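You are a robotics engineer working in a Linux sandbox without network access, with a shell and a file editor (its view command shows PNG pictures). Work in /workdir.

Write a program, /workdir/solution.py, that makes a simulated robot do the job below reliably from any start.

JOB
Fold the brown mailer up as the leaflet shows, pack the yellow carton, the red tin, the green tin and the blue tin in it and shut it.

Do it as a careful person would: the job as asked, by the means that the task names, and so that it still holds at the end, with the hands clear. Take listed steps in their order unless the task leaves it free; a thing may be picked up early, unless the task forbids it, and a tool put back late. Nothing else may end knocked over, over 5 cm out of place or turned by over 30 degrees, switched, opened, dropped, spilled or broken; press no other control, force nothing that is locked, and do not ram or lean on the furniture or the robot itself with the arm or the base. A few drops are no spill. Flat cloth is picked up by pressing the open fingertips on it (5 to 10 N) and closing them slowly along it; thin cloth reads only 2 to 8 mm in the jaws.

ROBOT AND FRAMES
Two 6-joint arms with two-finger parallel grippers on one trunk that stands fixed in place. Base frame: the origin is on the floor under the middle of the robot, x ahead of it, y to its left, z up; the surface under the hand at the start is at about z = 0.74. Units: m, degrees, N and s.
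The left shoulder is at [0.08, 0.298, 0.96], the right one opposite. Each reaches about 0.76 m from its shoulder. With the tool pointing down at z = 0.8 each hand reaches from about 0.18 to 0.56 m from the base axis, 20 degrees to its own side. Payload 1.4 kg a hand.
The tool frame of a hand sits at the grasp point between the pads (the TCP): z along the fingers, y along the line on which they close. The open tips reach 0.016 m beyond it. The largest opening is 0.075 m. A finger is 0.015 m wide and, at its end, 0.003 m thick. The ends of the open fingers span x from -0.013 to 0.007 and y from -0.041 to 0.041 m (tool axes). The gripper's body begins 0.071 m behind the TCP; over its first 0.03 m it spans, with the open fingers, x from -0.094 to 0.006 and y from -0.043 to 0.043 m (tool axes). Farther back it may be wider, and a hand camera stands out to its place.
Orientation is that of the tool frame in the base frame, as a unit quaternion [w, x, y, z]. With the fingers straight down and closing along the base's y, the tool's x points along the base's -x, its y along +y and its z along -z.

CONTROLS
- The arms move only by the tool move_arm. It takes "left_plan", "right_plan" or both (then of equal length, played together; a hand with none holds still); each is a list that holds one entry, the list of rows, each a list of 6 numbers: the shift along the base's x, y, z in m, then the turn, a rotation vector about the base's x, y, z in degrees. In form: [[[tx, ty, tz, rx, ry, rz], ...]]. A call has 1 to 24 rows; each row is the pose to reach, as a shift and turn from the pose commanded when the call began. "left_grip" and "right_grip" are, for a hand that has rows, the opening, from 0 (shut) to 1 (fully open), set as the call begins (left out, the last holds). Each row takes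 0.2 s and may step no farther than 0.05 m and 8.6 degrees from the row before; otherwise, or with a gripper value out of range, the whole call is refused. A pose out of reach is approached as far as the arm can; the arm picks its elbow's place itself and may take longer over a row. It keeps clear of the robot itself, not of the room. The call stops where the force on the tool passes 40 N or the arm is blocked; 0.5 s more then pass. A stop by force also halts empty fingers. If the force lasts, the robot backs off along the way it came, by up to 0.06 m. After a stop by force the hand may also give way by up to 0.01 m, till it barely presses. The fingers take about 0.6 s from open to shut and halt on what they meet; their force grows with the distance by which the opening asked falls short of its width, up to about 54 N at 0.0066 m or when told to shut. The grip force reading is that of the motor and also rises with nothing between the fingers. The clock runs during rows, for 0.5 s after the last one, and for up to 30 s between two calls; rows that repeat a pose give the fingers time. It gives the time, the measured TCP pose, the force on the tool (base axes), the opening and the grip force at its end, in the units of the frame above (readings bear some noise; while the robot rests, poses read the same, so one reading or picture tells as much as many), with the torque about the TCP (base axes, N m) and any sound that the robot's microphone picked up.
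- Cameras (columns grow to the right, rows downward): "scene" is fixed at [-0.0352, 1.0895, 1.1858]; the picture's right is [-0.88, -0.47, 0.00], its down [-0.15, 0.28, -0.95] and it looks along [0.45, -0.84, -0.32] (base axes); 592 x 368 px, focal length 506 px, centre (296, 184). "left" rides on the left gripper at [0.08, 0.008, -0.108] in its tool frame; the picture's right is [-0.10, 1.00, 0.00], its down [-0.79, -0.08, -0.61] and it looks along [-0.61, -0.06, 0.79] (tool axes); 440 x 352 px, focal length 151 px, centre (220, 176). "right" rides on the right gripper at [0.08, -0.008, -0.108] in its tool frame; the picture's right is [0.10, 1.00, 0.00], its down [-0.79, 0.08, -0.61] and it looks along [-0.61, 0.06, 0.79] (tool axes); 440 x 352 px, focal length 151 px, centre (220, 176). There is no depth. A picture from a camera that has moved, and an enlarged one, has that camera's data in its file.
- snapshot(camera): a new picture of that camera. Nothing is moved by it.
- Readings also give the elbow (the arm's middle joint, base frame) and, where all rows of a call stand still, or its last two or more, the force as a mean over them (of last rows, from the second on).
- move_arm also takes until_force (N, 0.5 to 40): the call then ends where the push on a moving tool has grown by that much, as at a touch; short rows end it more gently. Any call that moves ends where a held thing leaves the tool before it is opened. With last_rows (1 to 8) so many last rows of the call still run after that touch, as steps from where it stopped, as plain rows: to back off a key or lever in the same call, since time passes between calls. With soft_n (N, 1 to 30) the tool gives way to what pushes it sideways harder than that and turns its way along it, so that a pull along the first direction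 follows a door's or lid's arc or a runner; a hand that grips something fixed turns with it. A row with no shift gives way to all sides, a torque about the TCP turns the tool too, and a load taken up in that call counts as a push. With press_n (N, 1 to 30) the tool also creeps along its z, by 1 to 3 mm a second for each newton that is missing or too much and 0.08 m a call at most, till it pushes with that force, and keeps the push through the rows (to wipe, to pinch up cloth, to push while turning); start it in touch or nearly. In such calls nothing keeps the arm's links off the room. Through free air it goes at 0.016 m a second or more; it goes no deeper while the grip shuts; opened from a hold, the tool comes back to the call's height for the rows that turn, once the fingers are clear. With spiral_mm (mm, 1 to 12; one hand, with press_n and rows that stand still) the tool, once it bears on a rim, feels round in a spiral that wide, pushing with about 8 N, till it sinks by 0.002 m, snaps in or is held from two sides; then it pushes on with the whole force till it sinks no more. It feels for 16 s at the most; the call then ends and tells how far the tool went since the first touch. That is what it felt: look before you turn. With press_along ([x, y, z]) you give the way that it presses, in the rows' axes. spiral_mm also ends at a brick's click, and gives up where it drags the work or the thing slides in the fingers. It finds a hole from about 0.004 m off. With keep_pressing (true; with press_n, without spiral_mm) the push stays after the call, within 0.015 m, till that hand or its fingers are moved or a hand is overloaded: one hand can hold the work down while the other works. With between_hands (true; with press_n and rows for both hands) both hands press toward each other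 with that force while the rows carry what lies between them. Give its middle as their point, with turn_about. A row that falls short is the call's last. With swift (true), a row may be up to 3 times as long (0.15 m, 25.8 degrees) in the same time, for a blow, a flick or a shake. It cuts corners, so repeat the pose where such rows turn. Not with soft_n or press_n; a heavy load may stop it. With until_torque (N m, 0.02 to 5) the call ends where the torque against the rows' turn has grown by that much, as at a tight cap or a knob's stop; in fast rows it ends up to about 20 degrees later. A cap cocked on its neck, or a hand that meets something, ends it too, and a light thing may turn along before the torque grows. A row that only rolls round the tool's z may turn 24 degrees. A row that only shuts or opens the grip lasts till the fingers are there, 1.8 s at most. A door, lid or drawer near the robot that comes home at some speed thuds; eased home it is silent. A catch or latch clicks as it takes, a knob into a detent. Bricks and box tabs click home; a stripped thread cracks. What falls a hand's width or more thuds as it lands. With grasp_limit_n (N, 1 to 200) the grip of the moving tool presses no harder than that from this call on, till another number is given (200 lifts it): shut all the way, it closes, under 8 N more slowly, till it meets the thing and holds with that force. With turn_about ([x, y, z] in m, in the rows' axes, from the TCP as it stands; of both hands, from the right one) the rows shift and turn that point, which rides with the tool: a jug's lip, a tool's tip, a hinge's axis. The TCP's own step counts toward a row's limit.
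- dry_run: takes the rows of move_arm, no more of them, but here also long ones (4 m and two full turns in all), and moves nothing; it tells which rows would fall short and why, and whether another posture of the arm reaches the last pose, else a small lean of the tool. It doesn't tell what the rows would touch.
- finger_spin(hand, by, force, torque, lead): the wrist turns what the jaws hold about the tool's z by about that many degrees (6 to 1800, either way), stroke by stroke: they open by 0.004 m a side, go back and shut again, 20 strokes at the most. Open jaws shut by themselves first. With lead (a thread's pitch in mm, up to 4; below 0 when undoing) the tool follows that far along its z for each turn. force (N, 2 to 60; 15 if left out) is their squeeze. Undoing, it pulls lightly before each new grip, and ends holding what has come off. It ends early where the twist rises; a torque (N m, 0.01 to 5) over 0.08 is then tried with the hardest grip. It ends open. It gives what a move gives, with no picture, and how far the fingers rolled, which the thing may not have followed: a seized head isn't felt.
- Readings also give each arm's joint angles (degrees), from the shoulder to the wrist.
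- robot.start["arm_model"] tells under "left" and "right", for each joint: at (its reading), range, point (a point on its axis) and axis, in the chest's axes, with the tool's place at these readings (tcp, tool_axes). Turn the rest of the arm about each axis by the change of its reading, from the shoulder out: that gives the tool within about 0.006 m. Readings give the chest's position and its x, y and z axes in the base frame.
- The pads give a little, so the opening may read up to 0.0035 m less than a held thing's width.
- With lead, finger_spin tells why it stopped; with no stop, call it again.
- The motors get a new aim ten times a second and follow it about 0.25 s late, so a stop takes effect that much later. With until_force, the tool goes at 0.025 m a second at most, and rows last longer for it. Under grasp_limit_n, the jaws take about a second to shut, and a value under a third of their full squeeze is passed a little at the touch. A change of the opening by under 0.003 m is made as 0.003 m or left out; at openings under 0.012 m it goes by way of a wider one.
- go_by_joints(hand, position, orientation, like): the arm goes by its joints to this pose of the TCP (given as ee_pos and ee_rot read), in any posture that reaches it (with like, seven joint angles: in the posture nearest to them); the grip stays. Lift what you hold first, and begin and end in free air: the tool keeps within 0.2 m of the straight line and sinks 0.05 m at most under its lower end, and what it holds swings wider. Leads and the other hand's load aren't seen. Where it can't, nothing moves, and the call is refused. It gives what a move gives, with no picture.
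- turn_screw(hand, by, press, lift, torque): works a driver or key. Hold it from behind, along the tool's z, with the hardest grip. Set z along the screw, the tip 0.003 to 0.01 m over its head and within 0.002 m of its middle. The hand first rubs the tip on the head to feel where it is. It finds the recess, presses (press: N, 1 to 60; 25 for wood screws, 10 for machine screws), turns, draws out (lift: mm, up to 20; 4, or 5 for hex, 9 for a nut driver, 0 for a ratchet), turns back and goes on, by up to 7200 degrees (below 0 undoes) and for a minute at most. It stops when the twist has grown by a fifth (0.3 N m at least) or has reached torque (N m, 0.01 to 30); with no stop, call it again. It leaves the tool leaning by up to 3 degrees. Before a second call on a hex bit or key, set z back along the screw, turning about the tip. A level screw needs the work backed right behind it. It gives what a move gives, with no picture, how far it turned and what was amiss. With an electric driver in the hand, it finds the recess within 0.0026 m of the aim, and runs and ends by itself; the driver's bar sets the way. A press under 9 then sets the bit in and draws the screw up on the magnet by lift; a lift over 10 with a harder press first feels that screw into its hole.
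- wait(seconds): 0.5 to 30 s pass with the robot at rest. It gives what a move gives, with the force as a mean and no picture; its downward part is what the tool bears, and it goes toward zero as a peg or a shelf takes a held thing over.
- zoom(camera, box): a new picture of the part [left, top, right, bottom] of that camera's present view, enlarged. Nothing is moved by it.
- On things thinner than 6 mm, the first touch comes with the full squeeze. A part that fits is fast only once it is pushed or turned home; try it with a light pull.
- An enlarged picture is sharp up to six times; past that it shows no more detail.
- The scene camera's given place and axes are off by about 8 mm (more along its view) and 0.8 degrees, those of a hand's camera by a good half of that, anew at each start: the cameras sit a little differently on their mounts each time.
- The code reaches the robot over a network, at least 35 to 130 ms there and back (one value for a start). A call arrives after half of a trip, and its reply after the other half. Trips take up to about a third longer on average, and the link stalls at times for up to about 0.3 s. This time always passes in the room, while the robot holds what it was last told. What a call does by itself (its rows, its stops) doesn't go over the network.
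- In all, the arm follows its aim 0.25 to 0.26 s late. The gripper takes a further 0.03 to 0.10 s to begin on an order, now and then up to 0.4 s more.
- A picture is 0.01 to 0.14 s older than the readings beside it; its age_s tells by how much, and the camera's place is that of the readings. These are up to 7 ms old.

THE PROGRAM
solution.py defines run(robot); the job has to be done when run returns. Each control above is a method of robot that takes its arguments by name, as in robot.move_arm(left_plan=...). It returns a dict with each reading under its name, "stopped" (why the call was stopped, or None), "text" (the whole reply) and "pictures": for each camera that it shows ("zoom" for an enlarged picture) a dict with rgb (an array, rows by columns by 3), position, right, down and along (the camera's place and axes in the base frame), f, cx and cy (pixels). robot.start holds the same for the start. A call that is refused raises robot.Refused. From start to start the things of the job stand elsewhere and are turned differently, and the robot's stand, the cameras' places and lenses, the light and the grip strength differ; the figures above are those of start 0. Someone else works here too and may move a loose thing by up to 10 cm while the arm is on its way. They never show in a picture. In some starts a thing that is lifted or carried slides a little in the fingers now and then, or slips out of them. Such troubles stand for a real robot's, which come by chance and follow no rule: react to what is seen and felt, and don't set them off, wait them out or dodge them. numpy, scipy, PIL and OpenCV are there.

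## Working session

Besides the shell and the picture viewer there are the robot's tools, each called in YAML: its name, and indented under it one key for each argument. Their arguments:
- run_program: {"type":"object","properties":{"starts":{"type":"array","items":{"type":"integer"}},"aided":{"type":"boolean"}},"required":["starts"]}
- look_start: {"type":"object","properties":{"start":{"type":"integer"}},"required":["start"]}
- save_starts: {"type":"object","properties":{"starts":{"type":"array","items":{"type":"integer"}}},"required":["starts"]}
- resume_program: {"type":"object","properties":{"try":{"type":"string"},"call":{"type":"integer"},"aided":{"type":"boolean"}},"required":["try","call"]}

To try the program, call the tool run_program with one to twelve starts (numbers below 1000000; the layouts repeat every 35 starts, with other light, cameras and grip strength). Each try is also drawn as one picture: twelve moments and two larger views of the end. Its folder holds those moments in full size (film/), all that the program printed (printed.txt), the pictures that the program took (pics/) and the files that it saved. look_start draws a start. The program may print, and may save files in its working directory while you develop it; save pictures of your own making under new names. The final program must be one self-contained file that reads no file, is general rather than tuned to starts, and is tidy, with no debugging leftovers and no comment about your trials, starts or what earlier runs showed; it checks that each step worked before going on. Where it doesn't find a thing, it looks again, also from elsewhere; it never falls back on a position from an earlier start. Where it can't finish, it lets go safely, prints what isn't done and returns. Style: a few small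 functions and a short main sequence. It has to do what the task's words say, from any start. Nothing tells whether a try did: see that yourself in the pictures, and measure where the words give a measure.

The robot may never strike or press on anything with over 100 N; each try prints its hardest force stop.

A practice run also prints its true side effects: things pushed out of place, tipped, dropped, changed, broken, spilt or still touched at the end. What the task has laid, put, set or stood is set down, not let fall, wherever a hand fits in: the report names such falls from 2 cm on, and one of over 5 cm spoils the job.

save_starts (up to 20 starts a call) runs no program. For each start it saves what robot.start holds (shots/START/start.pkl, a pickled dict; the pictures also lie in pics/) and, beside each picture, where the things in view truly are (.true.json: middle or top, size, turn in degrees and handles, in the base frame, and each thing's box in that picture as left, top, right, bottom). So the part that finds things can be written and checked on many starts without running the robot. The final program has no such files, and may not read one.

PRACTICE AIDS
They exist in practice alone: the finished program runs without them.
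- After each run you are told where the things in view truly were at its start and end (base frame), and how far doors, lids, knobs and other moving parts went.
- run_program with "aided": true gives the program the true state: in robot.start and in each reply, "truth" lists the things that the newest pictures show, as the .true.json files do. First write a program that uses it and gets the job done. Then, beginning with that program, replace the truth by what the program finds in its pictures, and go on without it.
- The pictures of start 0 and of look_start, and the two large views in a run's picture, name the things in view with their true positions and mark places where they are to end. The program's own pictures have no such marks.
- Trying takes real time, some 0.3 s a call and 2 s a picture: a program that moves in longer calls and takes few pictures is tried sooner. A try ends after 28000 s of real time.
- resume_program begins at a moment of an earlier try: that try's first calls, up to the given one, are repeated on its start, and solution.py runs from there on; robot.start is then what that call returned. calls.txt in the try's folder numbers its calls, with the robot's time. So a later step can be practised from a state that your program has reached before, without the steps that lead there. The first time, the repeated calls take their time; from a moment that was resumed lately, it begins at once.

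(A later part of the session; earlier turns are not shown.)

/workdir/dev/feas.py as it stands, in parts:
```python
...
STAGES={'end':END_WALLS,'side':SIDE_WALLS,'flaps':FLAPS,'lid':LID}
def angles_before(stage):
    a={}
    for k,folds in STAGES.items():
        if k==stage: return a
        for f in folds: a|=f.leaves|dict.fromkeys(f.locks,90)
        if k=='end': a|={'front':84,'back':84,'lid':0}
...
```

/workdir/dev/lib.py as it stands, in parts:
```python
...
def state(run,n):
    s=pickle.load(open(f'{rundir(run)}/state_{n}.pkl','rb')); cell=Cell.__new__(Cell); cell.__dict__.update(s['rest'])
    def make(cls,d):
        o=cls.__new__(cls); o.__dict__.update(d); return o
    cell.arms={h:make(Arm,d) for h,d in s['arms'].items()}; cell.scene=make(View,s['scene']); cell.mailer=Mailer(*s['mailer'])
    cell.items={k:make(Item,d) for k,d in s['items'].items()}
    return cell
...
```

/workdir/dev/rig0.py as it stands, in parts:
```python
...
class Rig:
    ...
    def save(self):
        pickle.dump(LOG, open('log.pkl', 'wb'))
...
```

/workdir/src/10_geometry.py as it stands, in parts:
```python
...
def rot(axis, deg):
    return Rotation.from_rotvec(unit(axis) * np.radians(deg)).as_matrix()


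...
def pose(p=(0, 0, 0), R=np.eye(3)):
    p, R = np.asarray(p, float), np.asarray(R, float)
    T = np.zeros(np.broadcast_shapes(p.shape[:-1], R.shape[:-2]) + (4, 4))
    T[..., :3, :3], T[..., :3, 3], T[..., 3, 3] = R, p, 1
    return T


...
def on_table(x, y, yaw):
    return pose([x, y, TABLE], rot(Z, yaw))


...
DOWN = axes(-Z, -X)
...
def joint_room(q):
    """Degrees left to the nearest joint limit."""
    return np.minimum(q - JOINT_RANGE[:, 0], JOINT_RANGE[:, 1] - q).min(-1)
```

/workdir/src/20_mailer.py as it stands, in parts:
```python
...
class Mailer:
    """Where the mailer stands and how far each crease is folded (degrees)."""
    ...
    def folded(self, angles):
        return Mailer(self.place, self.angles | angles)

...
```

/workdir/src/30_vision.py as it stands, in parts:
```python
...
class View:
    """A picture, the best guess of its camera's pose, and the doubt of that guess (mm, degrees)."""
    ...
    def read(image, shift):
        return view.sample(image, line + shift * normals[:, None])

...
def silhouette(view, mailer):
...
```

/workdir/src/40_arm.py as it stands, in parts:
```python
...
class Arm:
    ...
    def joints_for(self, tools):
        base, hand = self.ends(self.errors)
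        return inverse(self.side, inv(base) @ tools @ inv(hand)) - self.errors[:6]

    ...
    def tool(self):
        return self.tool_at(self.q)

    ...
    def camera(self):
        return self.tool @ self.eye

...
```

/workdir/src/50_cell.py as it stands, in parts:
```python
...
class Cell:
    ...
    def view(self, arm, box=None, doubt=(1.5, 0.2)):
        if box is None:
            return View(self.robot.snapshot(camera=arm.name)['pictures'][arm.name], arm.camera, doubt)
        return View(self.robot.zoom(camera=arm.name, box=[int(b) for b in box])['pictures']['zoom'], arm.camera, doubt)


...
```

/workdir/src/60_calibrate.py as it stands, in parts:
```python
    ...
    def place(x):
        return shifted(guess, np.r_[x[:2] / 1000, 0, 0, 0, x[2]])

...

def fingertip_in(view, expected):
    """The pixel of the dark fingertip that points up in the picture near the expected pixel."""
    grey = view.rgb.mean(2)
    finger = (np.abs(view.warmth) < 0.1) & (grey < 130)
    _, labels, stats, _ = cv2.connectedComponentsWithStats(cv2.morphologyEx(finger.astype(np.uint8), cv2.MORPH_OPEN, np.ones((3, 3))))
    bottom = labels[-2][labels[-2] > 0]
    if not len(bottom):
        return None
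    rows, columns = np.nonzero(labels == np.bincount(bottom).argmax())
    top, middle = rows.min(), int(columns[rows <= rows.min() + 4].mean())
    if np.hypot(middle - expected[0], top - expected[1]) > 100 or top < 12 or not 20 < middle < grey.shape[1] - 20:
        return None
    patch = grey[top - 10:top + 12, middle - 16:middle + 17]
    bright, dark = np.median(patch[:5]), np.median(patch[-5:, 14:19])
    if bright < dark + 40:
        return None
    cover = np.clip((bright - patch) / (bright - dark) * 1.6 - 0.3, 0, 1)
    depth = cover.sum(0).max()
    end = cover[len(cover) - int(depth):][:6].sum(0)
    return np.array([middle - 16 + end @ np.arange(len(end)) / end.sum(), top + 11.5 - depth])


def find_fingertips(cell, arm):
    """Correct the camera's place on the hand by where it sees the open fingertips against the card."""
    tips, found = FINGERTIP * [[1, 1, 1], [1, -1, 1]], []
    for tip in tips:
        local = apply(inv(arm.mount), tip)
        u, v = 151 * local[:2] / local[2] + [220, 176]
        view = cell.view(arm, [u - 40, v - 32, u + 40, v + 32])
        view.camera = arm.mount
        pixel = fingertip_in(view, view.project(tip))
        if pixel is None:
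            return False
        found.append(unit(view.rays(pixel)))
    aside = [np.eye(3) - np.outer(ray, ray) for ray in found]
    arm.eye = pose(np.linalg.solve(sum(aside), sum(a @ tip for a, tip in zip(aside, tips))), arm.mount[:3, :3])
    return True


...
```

View /tmp/a.png

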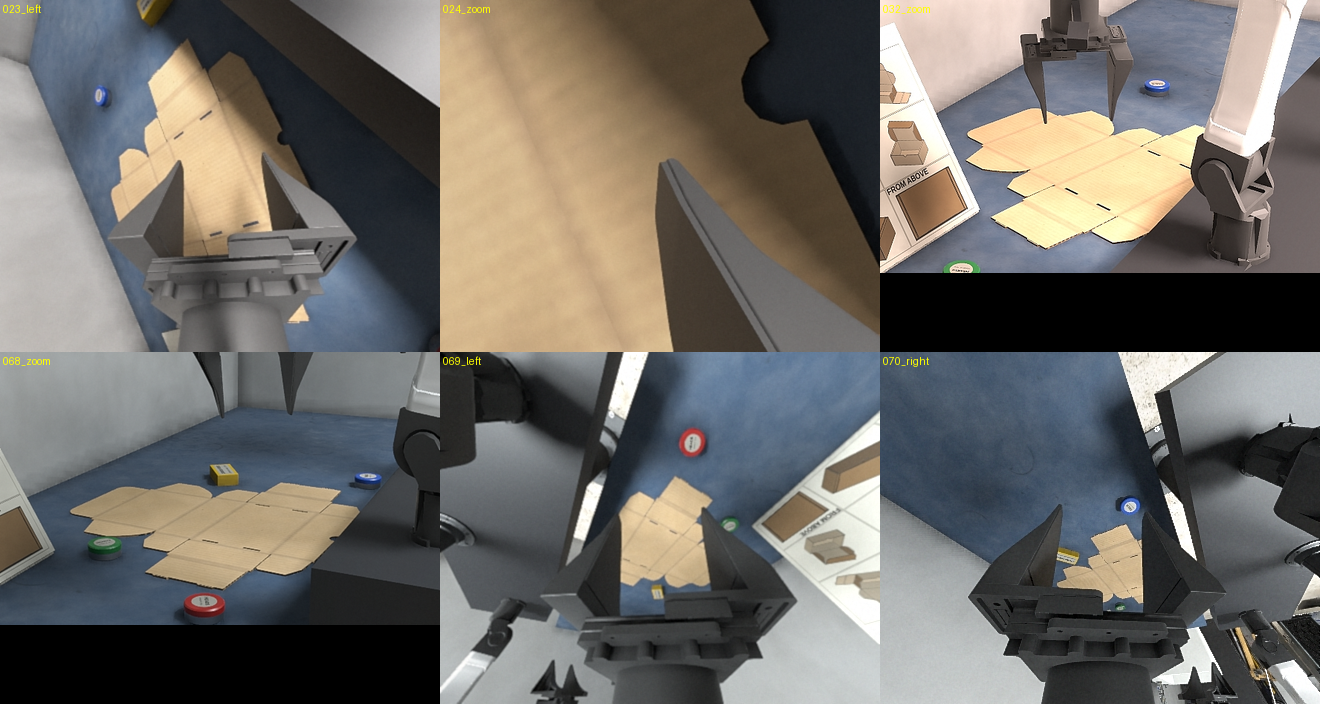

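```bash
cd /workdir && awk '$1>=336 && $1<=353' runs/073_start7/trace.txt | grep " l " | cut -c1-90; echo; awk '$1>=652 && $1<=663' runs/073_start7/trace.txt | grep " l " | cut -c1-90; echo;  awk '$1>=686 && $1<=696' runs/073_start7/trace.txt | grep " r " | cut -c1-90; echo; awk '$1>=808 && $1<=824' runs/073_start7/trace.txt | grep " l " | cut -c1-90; grep -n "grasp_limit_n=1[0-9]\|grasp_limit_n=2[0-9]" dev/e*.py | cut -c1-160 | head
```

```text
336 l n4 tip[-133.9   74.6   12.9] miss[-0.8  0.5 -0.4] F[-0.8  2.6  3.5] gap 0.0 lead[0. 
337 l n2 tip[-132.3   74.7   12.5] miss[ 0.1 -0.6 -0.9] F[0.6 0.1 1.7] gap 0.0 lead[-0.   
338 l n2 tip[-133.1   75.5   13. ] miss[ 0.2  0.5 -0.4] F[ 0.4 -0.4 -0.6] gap 0.0 lead[-0.
339 l n5 tip[-116.    76.5    8.3] miss[1.8 0.1 2.8] F[-1.6  2.5  4.2] gap 0.0 lead[-0.  -
340 l n2 tip[-113.    75.7   16.2] miss[-0.5  1.7 -3. ] F[-0.7  1.1 -4.5] gap 0.0 lead[-0.
341 l n3 tip[-105.3   75.6   26.6] miss[-3.   4.8 -5.2] F[-2.1  3.1 -3.8] gap 0.0 lead[ 0.
342 l n2 tip[-93.9  76.8  36.4] miss[-1.5  4.8 -4.3] F[-3.2  6.  -2.7] gap 0.0 lead[ 0.  -
343 l n2 tip[-84.4  75.5  37.4] miss[-4.6  6.5 -8.7] F[-3.5  5.1 -6.9] gap 0.0 lead[ 0.2 -
344 l n2 tip[-54.1  74.9  59.3] miss[ 4.5 -6.  10.8] F[-5.6  7.4  1.9] gap 0.0 lead[ 0.1 -
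345 l n2 tip[-40.5  74.9  54.1] miss[ 4.3 -5.7  8.3] F[-5.3  7.8  3. ] gap 0.0 lead[ 0.1  
346 l n2 tip[-27.   73.8  44.6] miss[ 4.1 -7.2  5.9] F[-3.7  7.1  4.8] gap 0.0 lead[ 0.1  
347 l n2 tip[-22.2  75.1  37.4] miss[ 3.3 -4.   6.5] F[-5.   7.  10.3] gap 0.0 lead[ 0.   
348 l n2 tip[-18.1  75.6  30.5] miss[ 3.2 -3.4  6.8] F[-7.8  7.9 15.8] gap 0.0 lead[ 0.   
349 l n1 tip[-16.7  75.5  28. ] miss[ 4.  -4.4  4.3] F[-6.8  6.1 15.1] gap 0.0 lead[-0.1  
351 l n10 tip[-77.7  75.2  43.4] miss[-0.8  1.3 -3.1] F[ 2.6 -4.3 -3. ] gap 0.0 lead[0. 0.
352 l n6 tip[-120.6   76.2   84.6] miss[ 1.5 -0.2  0.4] F[ 1.7 -2.9 -2.6] gap 0.0 lead[0. 

652 l n2 tip[ 95.  140.   16.2] miss[-1.9  1.2 -1.7] F[ 9.  -4.  -2.3] gap 0.0 lead[ 0.  -
653 l n4 tip[ 86.2 137.9  10.3] miss[-1.8  1.3 -2.4] F[ 9.  -4.5 -2.3] gap 0.0 lead[ 0.  -
654 l n3 tip[ 71.6 141.7  14.8] miss[-0.1  0.8 -1.5] F[ 9.8 -4.2 -2.9] gap 0.0 lead[ 0.  -
655 l n3 tip[ 54.5 138.6  19.1] miss[ 2.1  0.6 -1.2] F[ 6.2 -2.2 -3.2] gap 0.0 lead[ 0.2 -
656 l n3 tip[ 34.9 127.3  23.6] miss[-1.5  1.2 -0.1] F[ 7.5 -3.1 -4.3] gap 0.0 lead[ 0.2 -
657 l n3 tip[ 25.5 108.   24.1] miss[-2.5  0.6 -1.3] F[ 5.1 -3.1 -5.4] gap 0.0 lead[ 0.3 -
658 l n3 tip[27.8 87.6 24.4] miss[-2.3  1.  -0.7] F[ 3.2 -1.6 -1.9] gap 0.0 lead[ 0.2 -0.4
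659 l n3 tip[41.9 66.3 27.4] miss[ 0.  -2.6  4.8] F[-4.9  4.9  2. ] gap 0.0 lead[ 0.2 -0.2
660 l n1 tip[42.4 68.  23.5] miss[ 0.3 -1.   1. ] F[-0.3  0.   2.1] gap 0.0 lead[ 0.1  0.2
662 l n12 tip[ 53.5 137.6  20.7] miss[ 1.2 -0.4  0.3] F[-7.1  3.1  1.9] gap 0.0 lead[0. 0.
663 l n6 tip[ 57.  168.   71.1] miss[ 0.4  0.7 -1.5] F[ 6.3 -4.3 -2.9] gap 0.0 lead[0. 0. 

686 r n2 tip[-105.5 -131.2   21.9] miss[-0.2  0.8 -0.5] F[-1.1  1.9  2.5] gap 0.0 lead[-0.
687 r n4 tip[ -95.  -131.7   15.3] miss[ 0.7 -0.2 -0.5] F[-2.4  0.2  2.3] gap 0.0 lead[-0.
688 r n3 tip[ -74.9 -139.9   16.2] miss[-0.4  0.1 -0.7] F[-2.6  1.6  1.3] gap 0.0 lead[-0.
689 r n4 tip[ -51.7 -138.1   17.9] miss[-1.1 -0.4 -0.3] F[-3.7  2.7  1.8] gap 0.0 lead[-0.
690 r n3 tip[ -33.3 -124.8   18.3] miss[ 0.   0.3 -0.7] F[-5.1  1.2  1.9] gap 0.0 lead[ 0.
691 r n3 tip[ -24.  -110.    19.2] miss[ 1.2 -1.2 -0.3] F[-3.1 -0.6  0.6] gap 0.0 lead[-0.
692 r n3 tip[-22.  -89.9  19.4] miss[ 3.3 -0.  -0.1] F[-0.9 -1.1  0.1] gap 0.0 lead[ 0.   
693 r n3 tip[-34.  -71.4  18. ] miss[ 0.5  0.7 -1.1] F[ 4.2 -1.6 -1.7] gap 0.0 lead[-0.   
694 r n1 tip[-34.5 -71.8  18.7] miss[ 0.   0.3 -0.4] F[ 2.8 -1.  -2.1] gap 0.0 lead[ 0.  -
696 r n12 tip[ -50.9 -137.9   18.4] miss[-0.3 -0.1  0.2] F[ 3.2 -2.1 -1.9] gap 0.0 lead[0.

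809 l n25 tip[-24.6 245.5  34.5] miss[-0.1  1.7 -0.9] F[1.3 1.7 2.3] gap 0.0 lead[0. 0. 0.
810 l n4 tip[-24.8 245.7  12.1] miss[ 0.   0.9 -1.3] F[-1.5  1.4  3.1] gap 0.0 lead[0. 0. 
811 l n2 tip[-23.1 244.   13.6] miss[ 1.9 -0.6  0.3] F[-0.7  0.  -0.2] gap 0.0 lead[ 0.1 -
812 l n2 tip[-25.5 244.5  13.1] miss[-0.5 -0.3 -0.3] F[ 1.2  0.6 -0.3] gap 0.0 lead[ 0.  -
813 l n4 tip[-28.1 224.7   6.8] miss[-3.  -0.3  1.3] F[0.8 2.1 3.3] gap 0.0 lead[ 0.  -0.1
814 l n5 tip[-27.3 218.6  32.5] miss[-2.4  0.4 -1.1] F[ 3.2 -1.1 -4.5] gap 0.0 lead[ 0.  -
815 l n6 tip[-25.7 199.7  58.6] miss[-0.8  2.5 -3.2] F[ 0.   1.6 -5. ] gap 0.0 lead[-0.1 -
816 l n6 tip[-25.1 164.3  85.4] miss[ 0.3 -3.   4.2] F[ 0.5  1.1 -2.6] gap 0.0 lead[ 0.2 -
817 l n6 tip[-25.1 135.9  88.1] miss[-0.2  0.   2.6] F[-3.1  2.5  0.7] gap 0.0 lead[ 0.1 -
818 l n5 tip[-23.7 113.6  81.2] miss[ 1.3  0.3 -0.5] F[-2.7  3.8  1.3] gap 0.0 lead[ 0.   
819 l n4 tip[-24.8  95.6  82.2] miss[ 0.3 -2.2  0.6] F[-2.5  4.1  1.2] gap 0.0 lead[ 0.2  
820 l n2 tip[-26.6  97.4  73.5] miss[-2.   3.8 -4.9] F[0.6 1.7 0.1] gap 0.0 lead[ 0.   0.1
821 l n2 tip[-28.6 105.2  62.4] miss[ -4.9  14.7 -11.1] F[ 1.3 -0.1  0.5] gap 0.0 lead[-0.
822 l n2 tip[-30.  109.3  58.6] miss[-6.8 20.7 -8.9] F[-3.9  5.5  0.4] gap 0.0 lead[ 0.1 -
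823 l n2 tip[-28.  103.7  57.6] miss[-4.5 15.6 -5.5] F[-4.1  5.8  0.3] gap 0.0 lead[ 0.2 -
dev/e10.py:10:        why=cell.follow(arm,[t],grip=g,pace=0.008,grasp_limit_n=15); cell.make_up(arm,[1,1,i<6,1,1,1],0.5)
dev/e10.py:14:    cell.follow(arm,[t],grip=0,rest=5,grasp_limit_n=15); st('squeezed')
dev/e10.py:18:    cell.follow(arm,[t],grip=0.02,rest=3,grasp_limit_n=200); st('eased')
dev/e13.py:19:        why=cell.follow(arm,[t],grip=g,pace=0.008,grasp_limit_n=15); cell.make_up(arm,[1,1,i<6,1,1,1],0.5)
dev/e13.py:23:    cell.follow(arm,[t],grip=0,rest=5,grasp_limit_n=15); st('squeezed')
dev/e13.py:27:    cell.follow(arm,[t],grip=0.02,rest=3,grasp_limit_n=200); st('eased')
```

```bash
cd /workdir && cat > dev/t6.py <<'EOF'
exec(open('/workdir/dev/lib.py').read())
def tip2(view, expected):
    contrast = view.rgb[..., 0] - view.rgb[..., 2]
    finger = (np.abs(view.warmth) < 0.1) & (view.rgb.mean(2) < 150)
    _, labels = cv2.connectedComponents(cv2.morphologyEx(finger.astype(np.uint8), cv2.MORPH_OPEN, np.ones((3, 3))))
    bottom = labels[-2][labels[-2] > 0]
    if not len(bottom):
        return None
    rows, columns = np.nonzero(labels == np.bincount(bottom).argmax())
    top, middle = rows.min(), int(columns[rows <= rows.min() + 4].mean())
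    if np.hypot(middle - expected[0], top - expected[1]) > 100 or top < 12 or not 20 < middle < contrast.shape[1] - 20:
        return None
    patch = contrast[top - 10:top + 12, middle - 16:middle + 17]
    card, grey = np.median(patch[:5]), np.median(patch[-5:, 14:19])
    if card < grey + 25:
        return None
    cover = np.clip((card - patch) / (card - grey) * 1.6 - 0.3, 0, 1)
    depth = cover.sum(0).max()
    end = cover[len(cover) - int(depth):][:6].sum(0)
    return np.array([middle - 16 + end @ np.arange(len(end)) / end.sum(), top + 11.5 - depth])
fs=[]
for r in ('073_start7','073_start8','073_start14'):
    for f in sorted(glob.glob(f'/workdir/runs/{r}/pics/0[0-7]*_zoom.png')):
        im=np.array(Image.open(f).convert('RGB'))
        if im.shape[1]/im.shape[0]>1.4: continue
        v=View(dict(rgb=im,f=800,cx=220,cy=176),np.eye(4))
        a,b=fingertip_in(v,(220,176)),tip2(v,(220,176)); print(f[-25:],im.shape,a,b)
        c=b if b is not None else np.array([220,176.]); x,y=c.astype(int)
        p=cv2.resize(im[y-30:y+30,x-30:x+30],None,fx=4,fy=4,interpolation=cv2.INTER_NEAREST).copy()
        for q,col in ((a,(255,0,0)),(b,(0,255,0))):
            if q is not None: cv2.drawMarker(p,tuple(np.int32((q-[x-30,y-30]+.5)*4)),col,cv2.MARKER_CROSS,12)
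        fs.append(p)
while len(fs)%6: fs.append(fs[0]*0)
Image.fromarray(np.vstack([np.hstack(fs[i:i+6]) for i in range(0,len(fs),6)])).save('/tmp/a.png')
EOF
python3 dev/t6.py
```

```text
_start7/pics/020_zoom.png (352, 440, 3) [191.54 191.75] [191.95 191.66]
_start7/pics/021_zoom.png (352, 440, 3) [199.44 192.68] [199.48 193.01]
_start7/pics/043_zoom.png (352, 440, 3) [232.27 189.13] [232.43 189.62]
_start7/pics/045_zoom.png (352, 440, 3) [222.59 189.67] [222.47 190.19]
_start8/pics/024_zoom.png (352, 440, 3) None [230.75 157.82]
_start8/pics/038_zoom.png (352, 440, 3) [230.35 158.07] [230.34 158.53]
_start8/pics/039_zoom.png (352, 440, 3) [220.89 162.97] [220.65 163.2 ]
_start8/pics/066_zoom.png (352, 440, 3) [209.56 166.91] [209.86 167.26]
_start8/pics/067_zoom.png (352, 440, 3) [197.13 166.76] [196.94 167.03]
start14/pics/020_zoom.png (352, 440, 3) [239.03 167.78] [239.35 167.94]
start14/pics/021_zoom.png (352, 440, 3) [214.65 165.84] [214.65 166.18]
start14/pics/042_zoom.png (352, 440, 3) [250.49 160.8 ] [250.73 161.12]
start14/pics/044_zoom.png (352, 440, 3) None [226.19 156.29]
start14/pics/053_zoom.png (352, 440, 3) [250.42 160.53] [251.13 161.02]
start14/pics/054_zoom.png (352, 440, 3) [224.98 158.53] [224.75 158.68]
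```

View /tmp/a.png

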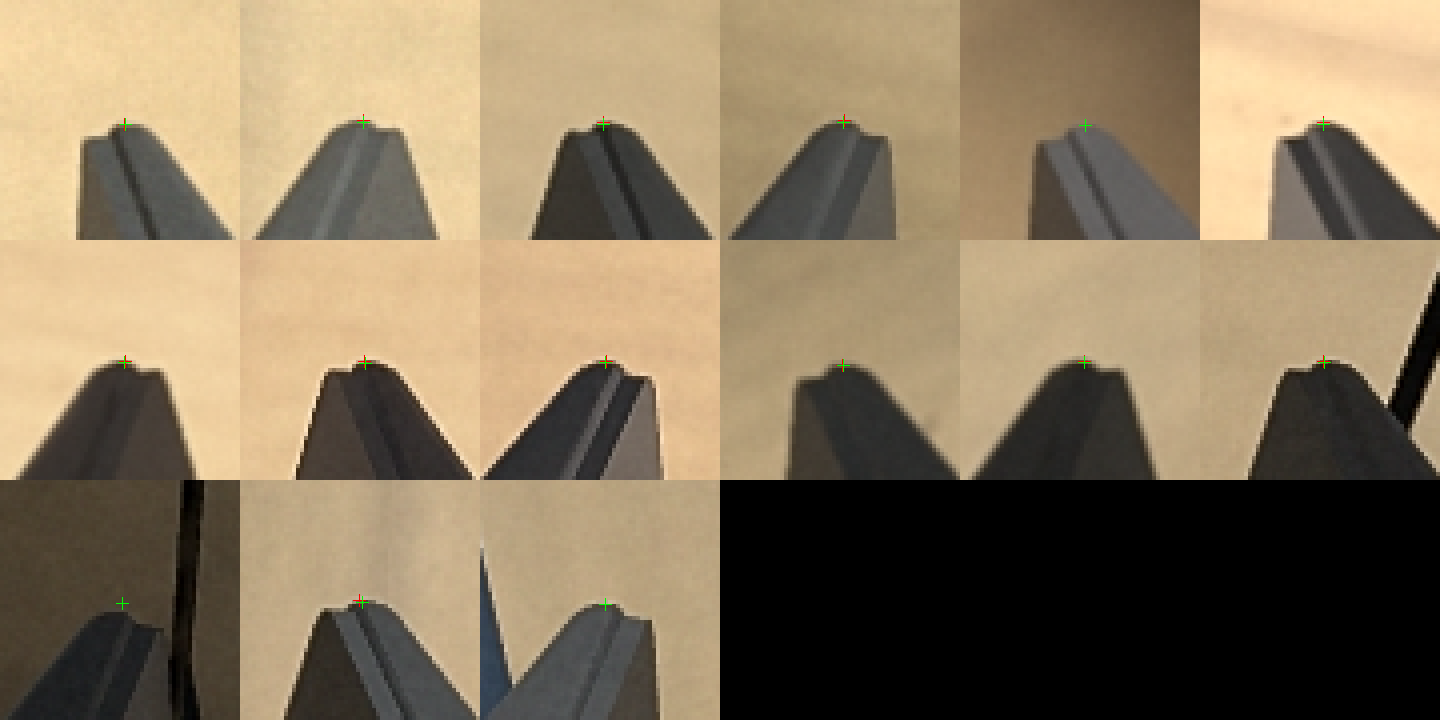

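```bash
cd /workdir && python3 - <<'EOF'
import re
p='src/60_calibrate.py'; s=open(p).read()
a=s.index('def fingertip_in'); b=s.index('def find_fingertips')
s=s[:a]+'''def fingertip_in(view, expected):
    """The pixel of the grey fingertip that points up against the brown card near the expected pixel."""
    brown = view.rgb[..., 0] - view.rgb[..., 2]
    finger = (np.abs(view.warmth) < 0.1) & (view.rgb.mean(2) < 150)
    _, labels = cv2.connectedComponents(cv2.morphologyEx(finger.astype(np.uint8), cv2.MORPH_OPEN, np.ones((3, 3))))
    bottom = labels[-2][labels[-2] > 0]
    if not len(bottom):
        return None
    rows, columns = np.nonzero(labels == np.bincount(bottom).argmax())
    top, middle = rows.min(), int(columns[rows <= rows.min() + 4].mean())
    if np.hypot(middle - expected[0], top - expected[1]) > 100 or top < 12 or not 20 < middle < brown.shape[1] - 20:
        return None
    patch = brown[top - 10:top + 12, middle - 16:middle + 17]
    card, grey = np.median(patch[:5]), np.median(patch[-5:, 14:19])
    if card < grey + 35:
        return None
    cover = np.clip((card - patch) / (card - grey) * 1.6 - 0.3, 0, 1)
    depth = cover.sum(0).max()
    end = cover[len(cover) - int(depth):][:6].sum(0)
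    return np.array([middle - 16 + end @ np.arange(len(end)) / end.sum(), top + 11.2 - depth])


'''+s[b:]
open(p,'w').write(s)
EOF
cat > dev/t7.py <<'EOF'
exec(open('/workdir/dev/feas.py').read().split("if __name__")[0])
cell=state('073_start7',53); cell.items={}
im=np.array(Image.open('/workdir/runs/073_start14/pics/069_left.png').convert('RGB'))
mask=np.ones((352,440),np.uint8); cv2.fillPoly(mask,[np.array([(180,155),(100,240),(130,352),(330,352),(355,240),(262,155),(265,250),(178,250)])],0)
def hand_view(arm,tool):
    v=View(dict(rgb=im,f=151,cx=220,cy=176),tool@arm.eye); v.free=mask; return v
def scene():
    v=View(dict(rgb=np.zeros((368,592,3)),f=506,cx=296,cy=184),cell.scene.camera); v.free=np.ones((368,592),np.uint8); return v
def evidence(v,a,b):
    area=(1000*np.linalg.norm(v.camera[:3,3]-a.place[:3,3])/v.f)**2
    return int(((silhouette(v,a)!=silhouette(v,b))&(v.free>0)).sum()*area)
def old(arm,m): return pose([0.27, 0.35 * arm.side - 0.04, 0.99], rot(Z, -55 * arm.side) @ DOWN)
def new(dx,dy,z,pitch,tilt):
    def f(arm,m):
        R=rot(Y,-pitch)@rot(X,-tilt*arm.side)@rot(Z,-90*arm.side)@DOWN
        return pose(m.place[:3,3]+[dx[arm.side<0],dy*arm.side,z]-R@arm.eye[:3,3],R)
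    return f
rules={'old':old,'a':new((0.03,-0.08),0.32,0.32,15,30),'b':new((0.0,-0.1),0.28,0.30,20,25),'c':new((-0.05,-0.05),0.3,0.3,15,28)}
for name,f in rules.items():
    print(name)
    for stage,p in (('end',(0.39,-0.1,-42)),('side',(0.39,-0.1,1)),('flaps',(0.39,-0.1,1)),('lid',(0.36,-0.03,-40))):
        m=Mailer(on_table(*p),angles_before(stage)); views=[hand_view(a,f(a,m)) for a in cell.arms.values()]+[scene()]; out=[]
        for fold in STAGES[stage]:
            k=next(iter(fold.leaves)); n=m.folded(fold.leaves)
            if 'upright' in fold.what: m=m.folded({k:77})
            out.append(f"{''.join(w[0] for w in k.split())}:"+'/'.join(str(evidence(v,n.folded({k:m.angles[k]}),n)//100) for v in views)); m=n
        print('  ',stage,[round(joint_room(a.joints_for(f(a,m)))) for a in cell.arms.values()],*out)
    for arm in cell.arms.values():
        print('  ',arm.name,[[round(joint_room(arm.joints_for(f(arm,Mailer(on_table(x,y,0)))))) for x in (.27,.36,.45)] for y in (-.22,-.1,.05,.15)], f(arm,m)[:3,3]-m.place[:3,3])
EOF
python3 dev/t7.py
```

```text
old
   end [11, 8] rw:0/11/5 f:57/15/96 f:58/28/22 b:30/235/326 b:8/235/175 rw:0/0/8
   side [11, 8] li:30/11/31 ri:0/20/11 lfe:10/0/2 lbe:36/7/27 rfe:0/4/9 rbe:6/35/12 b:25/17/108 f:0/0/1 lo:110/10/63 lo:4/13/4 ro:0/112/28 ro:0/14/3
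   flaps [11, 8] lw:32/11/24 rw:0/64/29 t:0/0/44
   lid [11, 8] l:101/23/218
   left [[11, 11, 11], [11, 11, 11], [11, 11, 11], [11, 11, 11]] [-0.09  0.34  0.25]
   right [[8, 8, 8], [8, 8, 8], [8, 8, 8], [8, 8, 8]] [-0.09 -0.36  0.25]
a
   end [37, 12] rw:3/6/5 f:99/40/96 f:277/53/22 b:276/1052/326 b:235/844/175 rw:12/0/8
   side [37, 12] li:39/9/31 ri:9/4/11 lfe:62/6/2 lbe:38/6/27 rfe:2/28/9 rbe:1/69/12 b:214/192/108 f:26/24/1 lo:245/9/63 lo:34/10/4 ro:8/248/28 ro:9/33/3
   flaps [37, 12] lw:16/31/24 rw:46/90/29 t:47/82/44
   lid [34, 20] l:233/127/218
   left [[44, 39, 14], [40, 38, 31], [22, 26, 22], [-3, 5, 10]] [0.03 0.2  0.27]
   right [[-38, -18, -5], [-7, 9, 15], [27, 31, 32], [38, 39, 37]] [-0.08 -0.2   0.27]
b
   end [48, 29] rw:3/5/5 f:102/38/96 f:290/62/22 b:258/995/326 b:195/1100/175 rw:12/0/8
   side [48, 29] li:10/9/31 ri:9/4/11 lfe:59/7/2 lbe:46/6/27 rfe:1/19/9 rbe:2/72/12 b:188/187/108 f:25/14/1 lo:243/10/63 lo:51/9/4 ro:9/242/28 ro:9/52/3
   flaps [48, 29] lw:45/27/24 rw:41/120/29 t:70/122/44
   lid [47, 35] l:251/103/218
   left [[48, 45, 25], [49, 49, 44], [37, 39, 35], [10, 15, 18]] [0.01 0.16 0.24]
   right [[-35, -9, 4], [10, 25, 32], [37, 43, 44], [43, 46, 45]] [-0.09 -0.16  0.24]
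c
   end [45, 23] rw:3/6/5 f:121/44/96 f:247/43/22 b:282/1081/326 b:179/828/175 rw:10/0/8
   side [45, 23] li:2/8/31 ri:9/2/11 lfe:39/4/2 lbe:62/5/27 rfe:4/38/9 rbe:5/63/12 b:203/193/108 f:25/28/1 lo:239/9/63 lo:36/9/4 ro:10/237/28 ro:8/38/3
   flaps [45, 23] lw:75/33/24 rw:36/84/29 t:41/52/44
   lid [40, 30] l:254/127/218
   left [[48, 46, 40], [44, 45, 42], [23, 31, 32], [-8, 5, 11]] [-0.05  0.18  0.24]
   right [[-24, -7, 3], [10, 21, 24], [36, 38, 37], [43, 43, 39]] [-0.04 -0.18  0.24]
```

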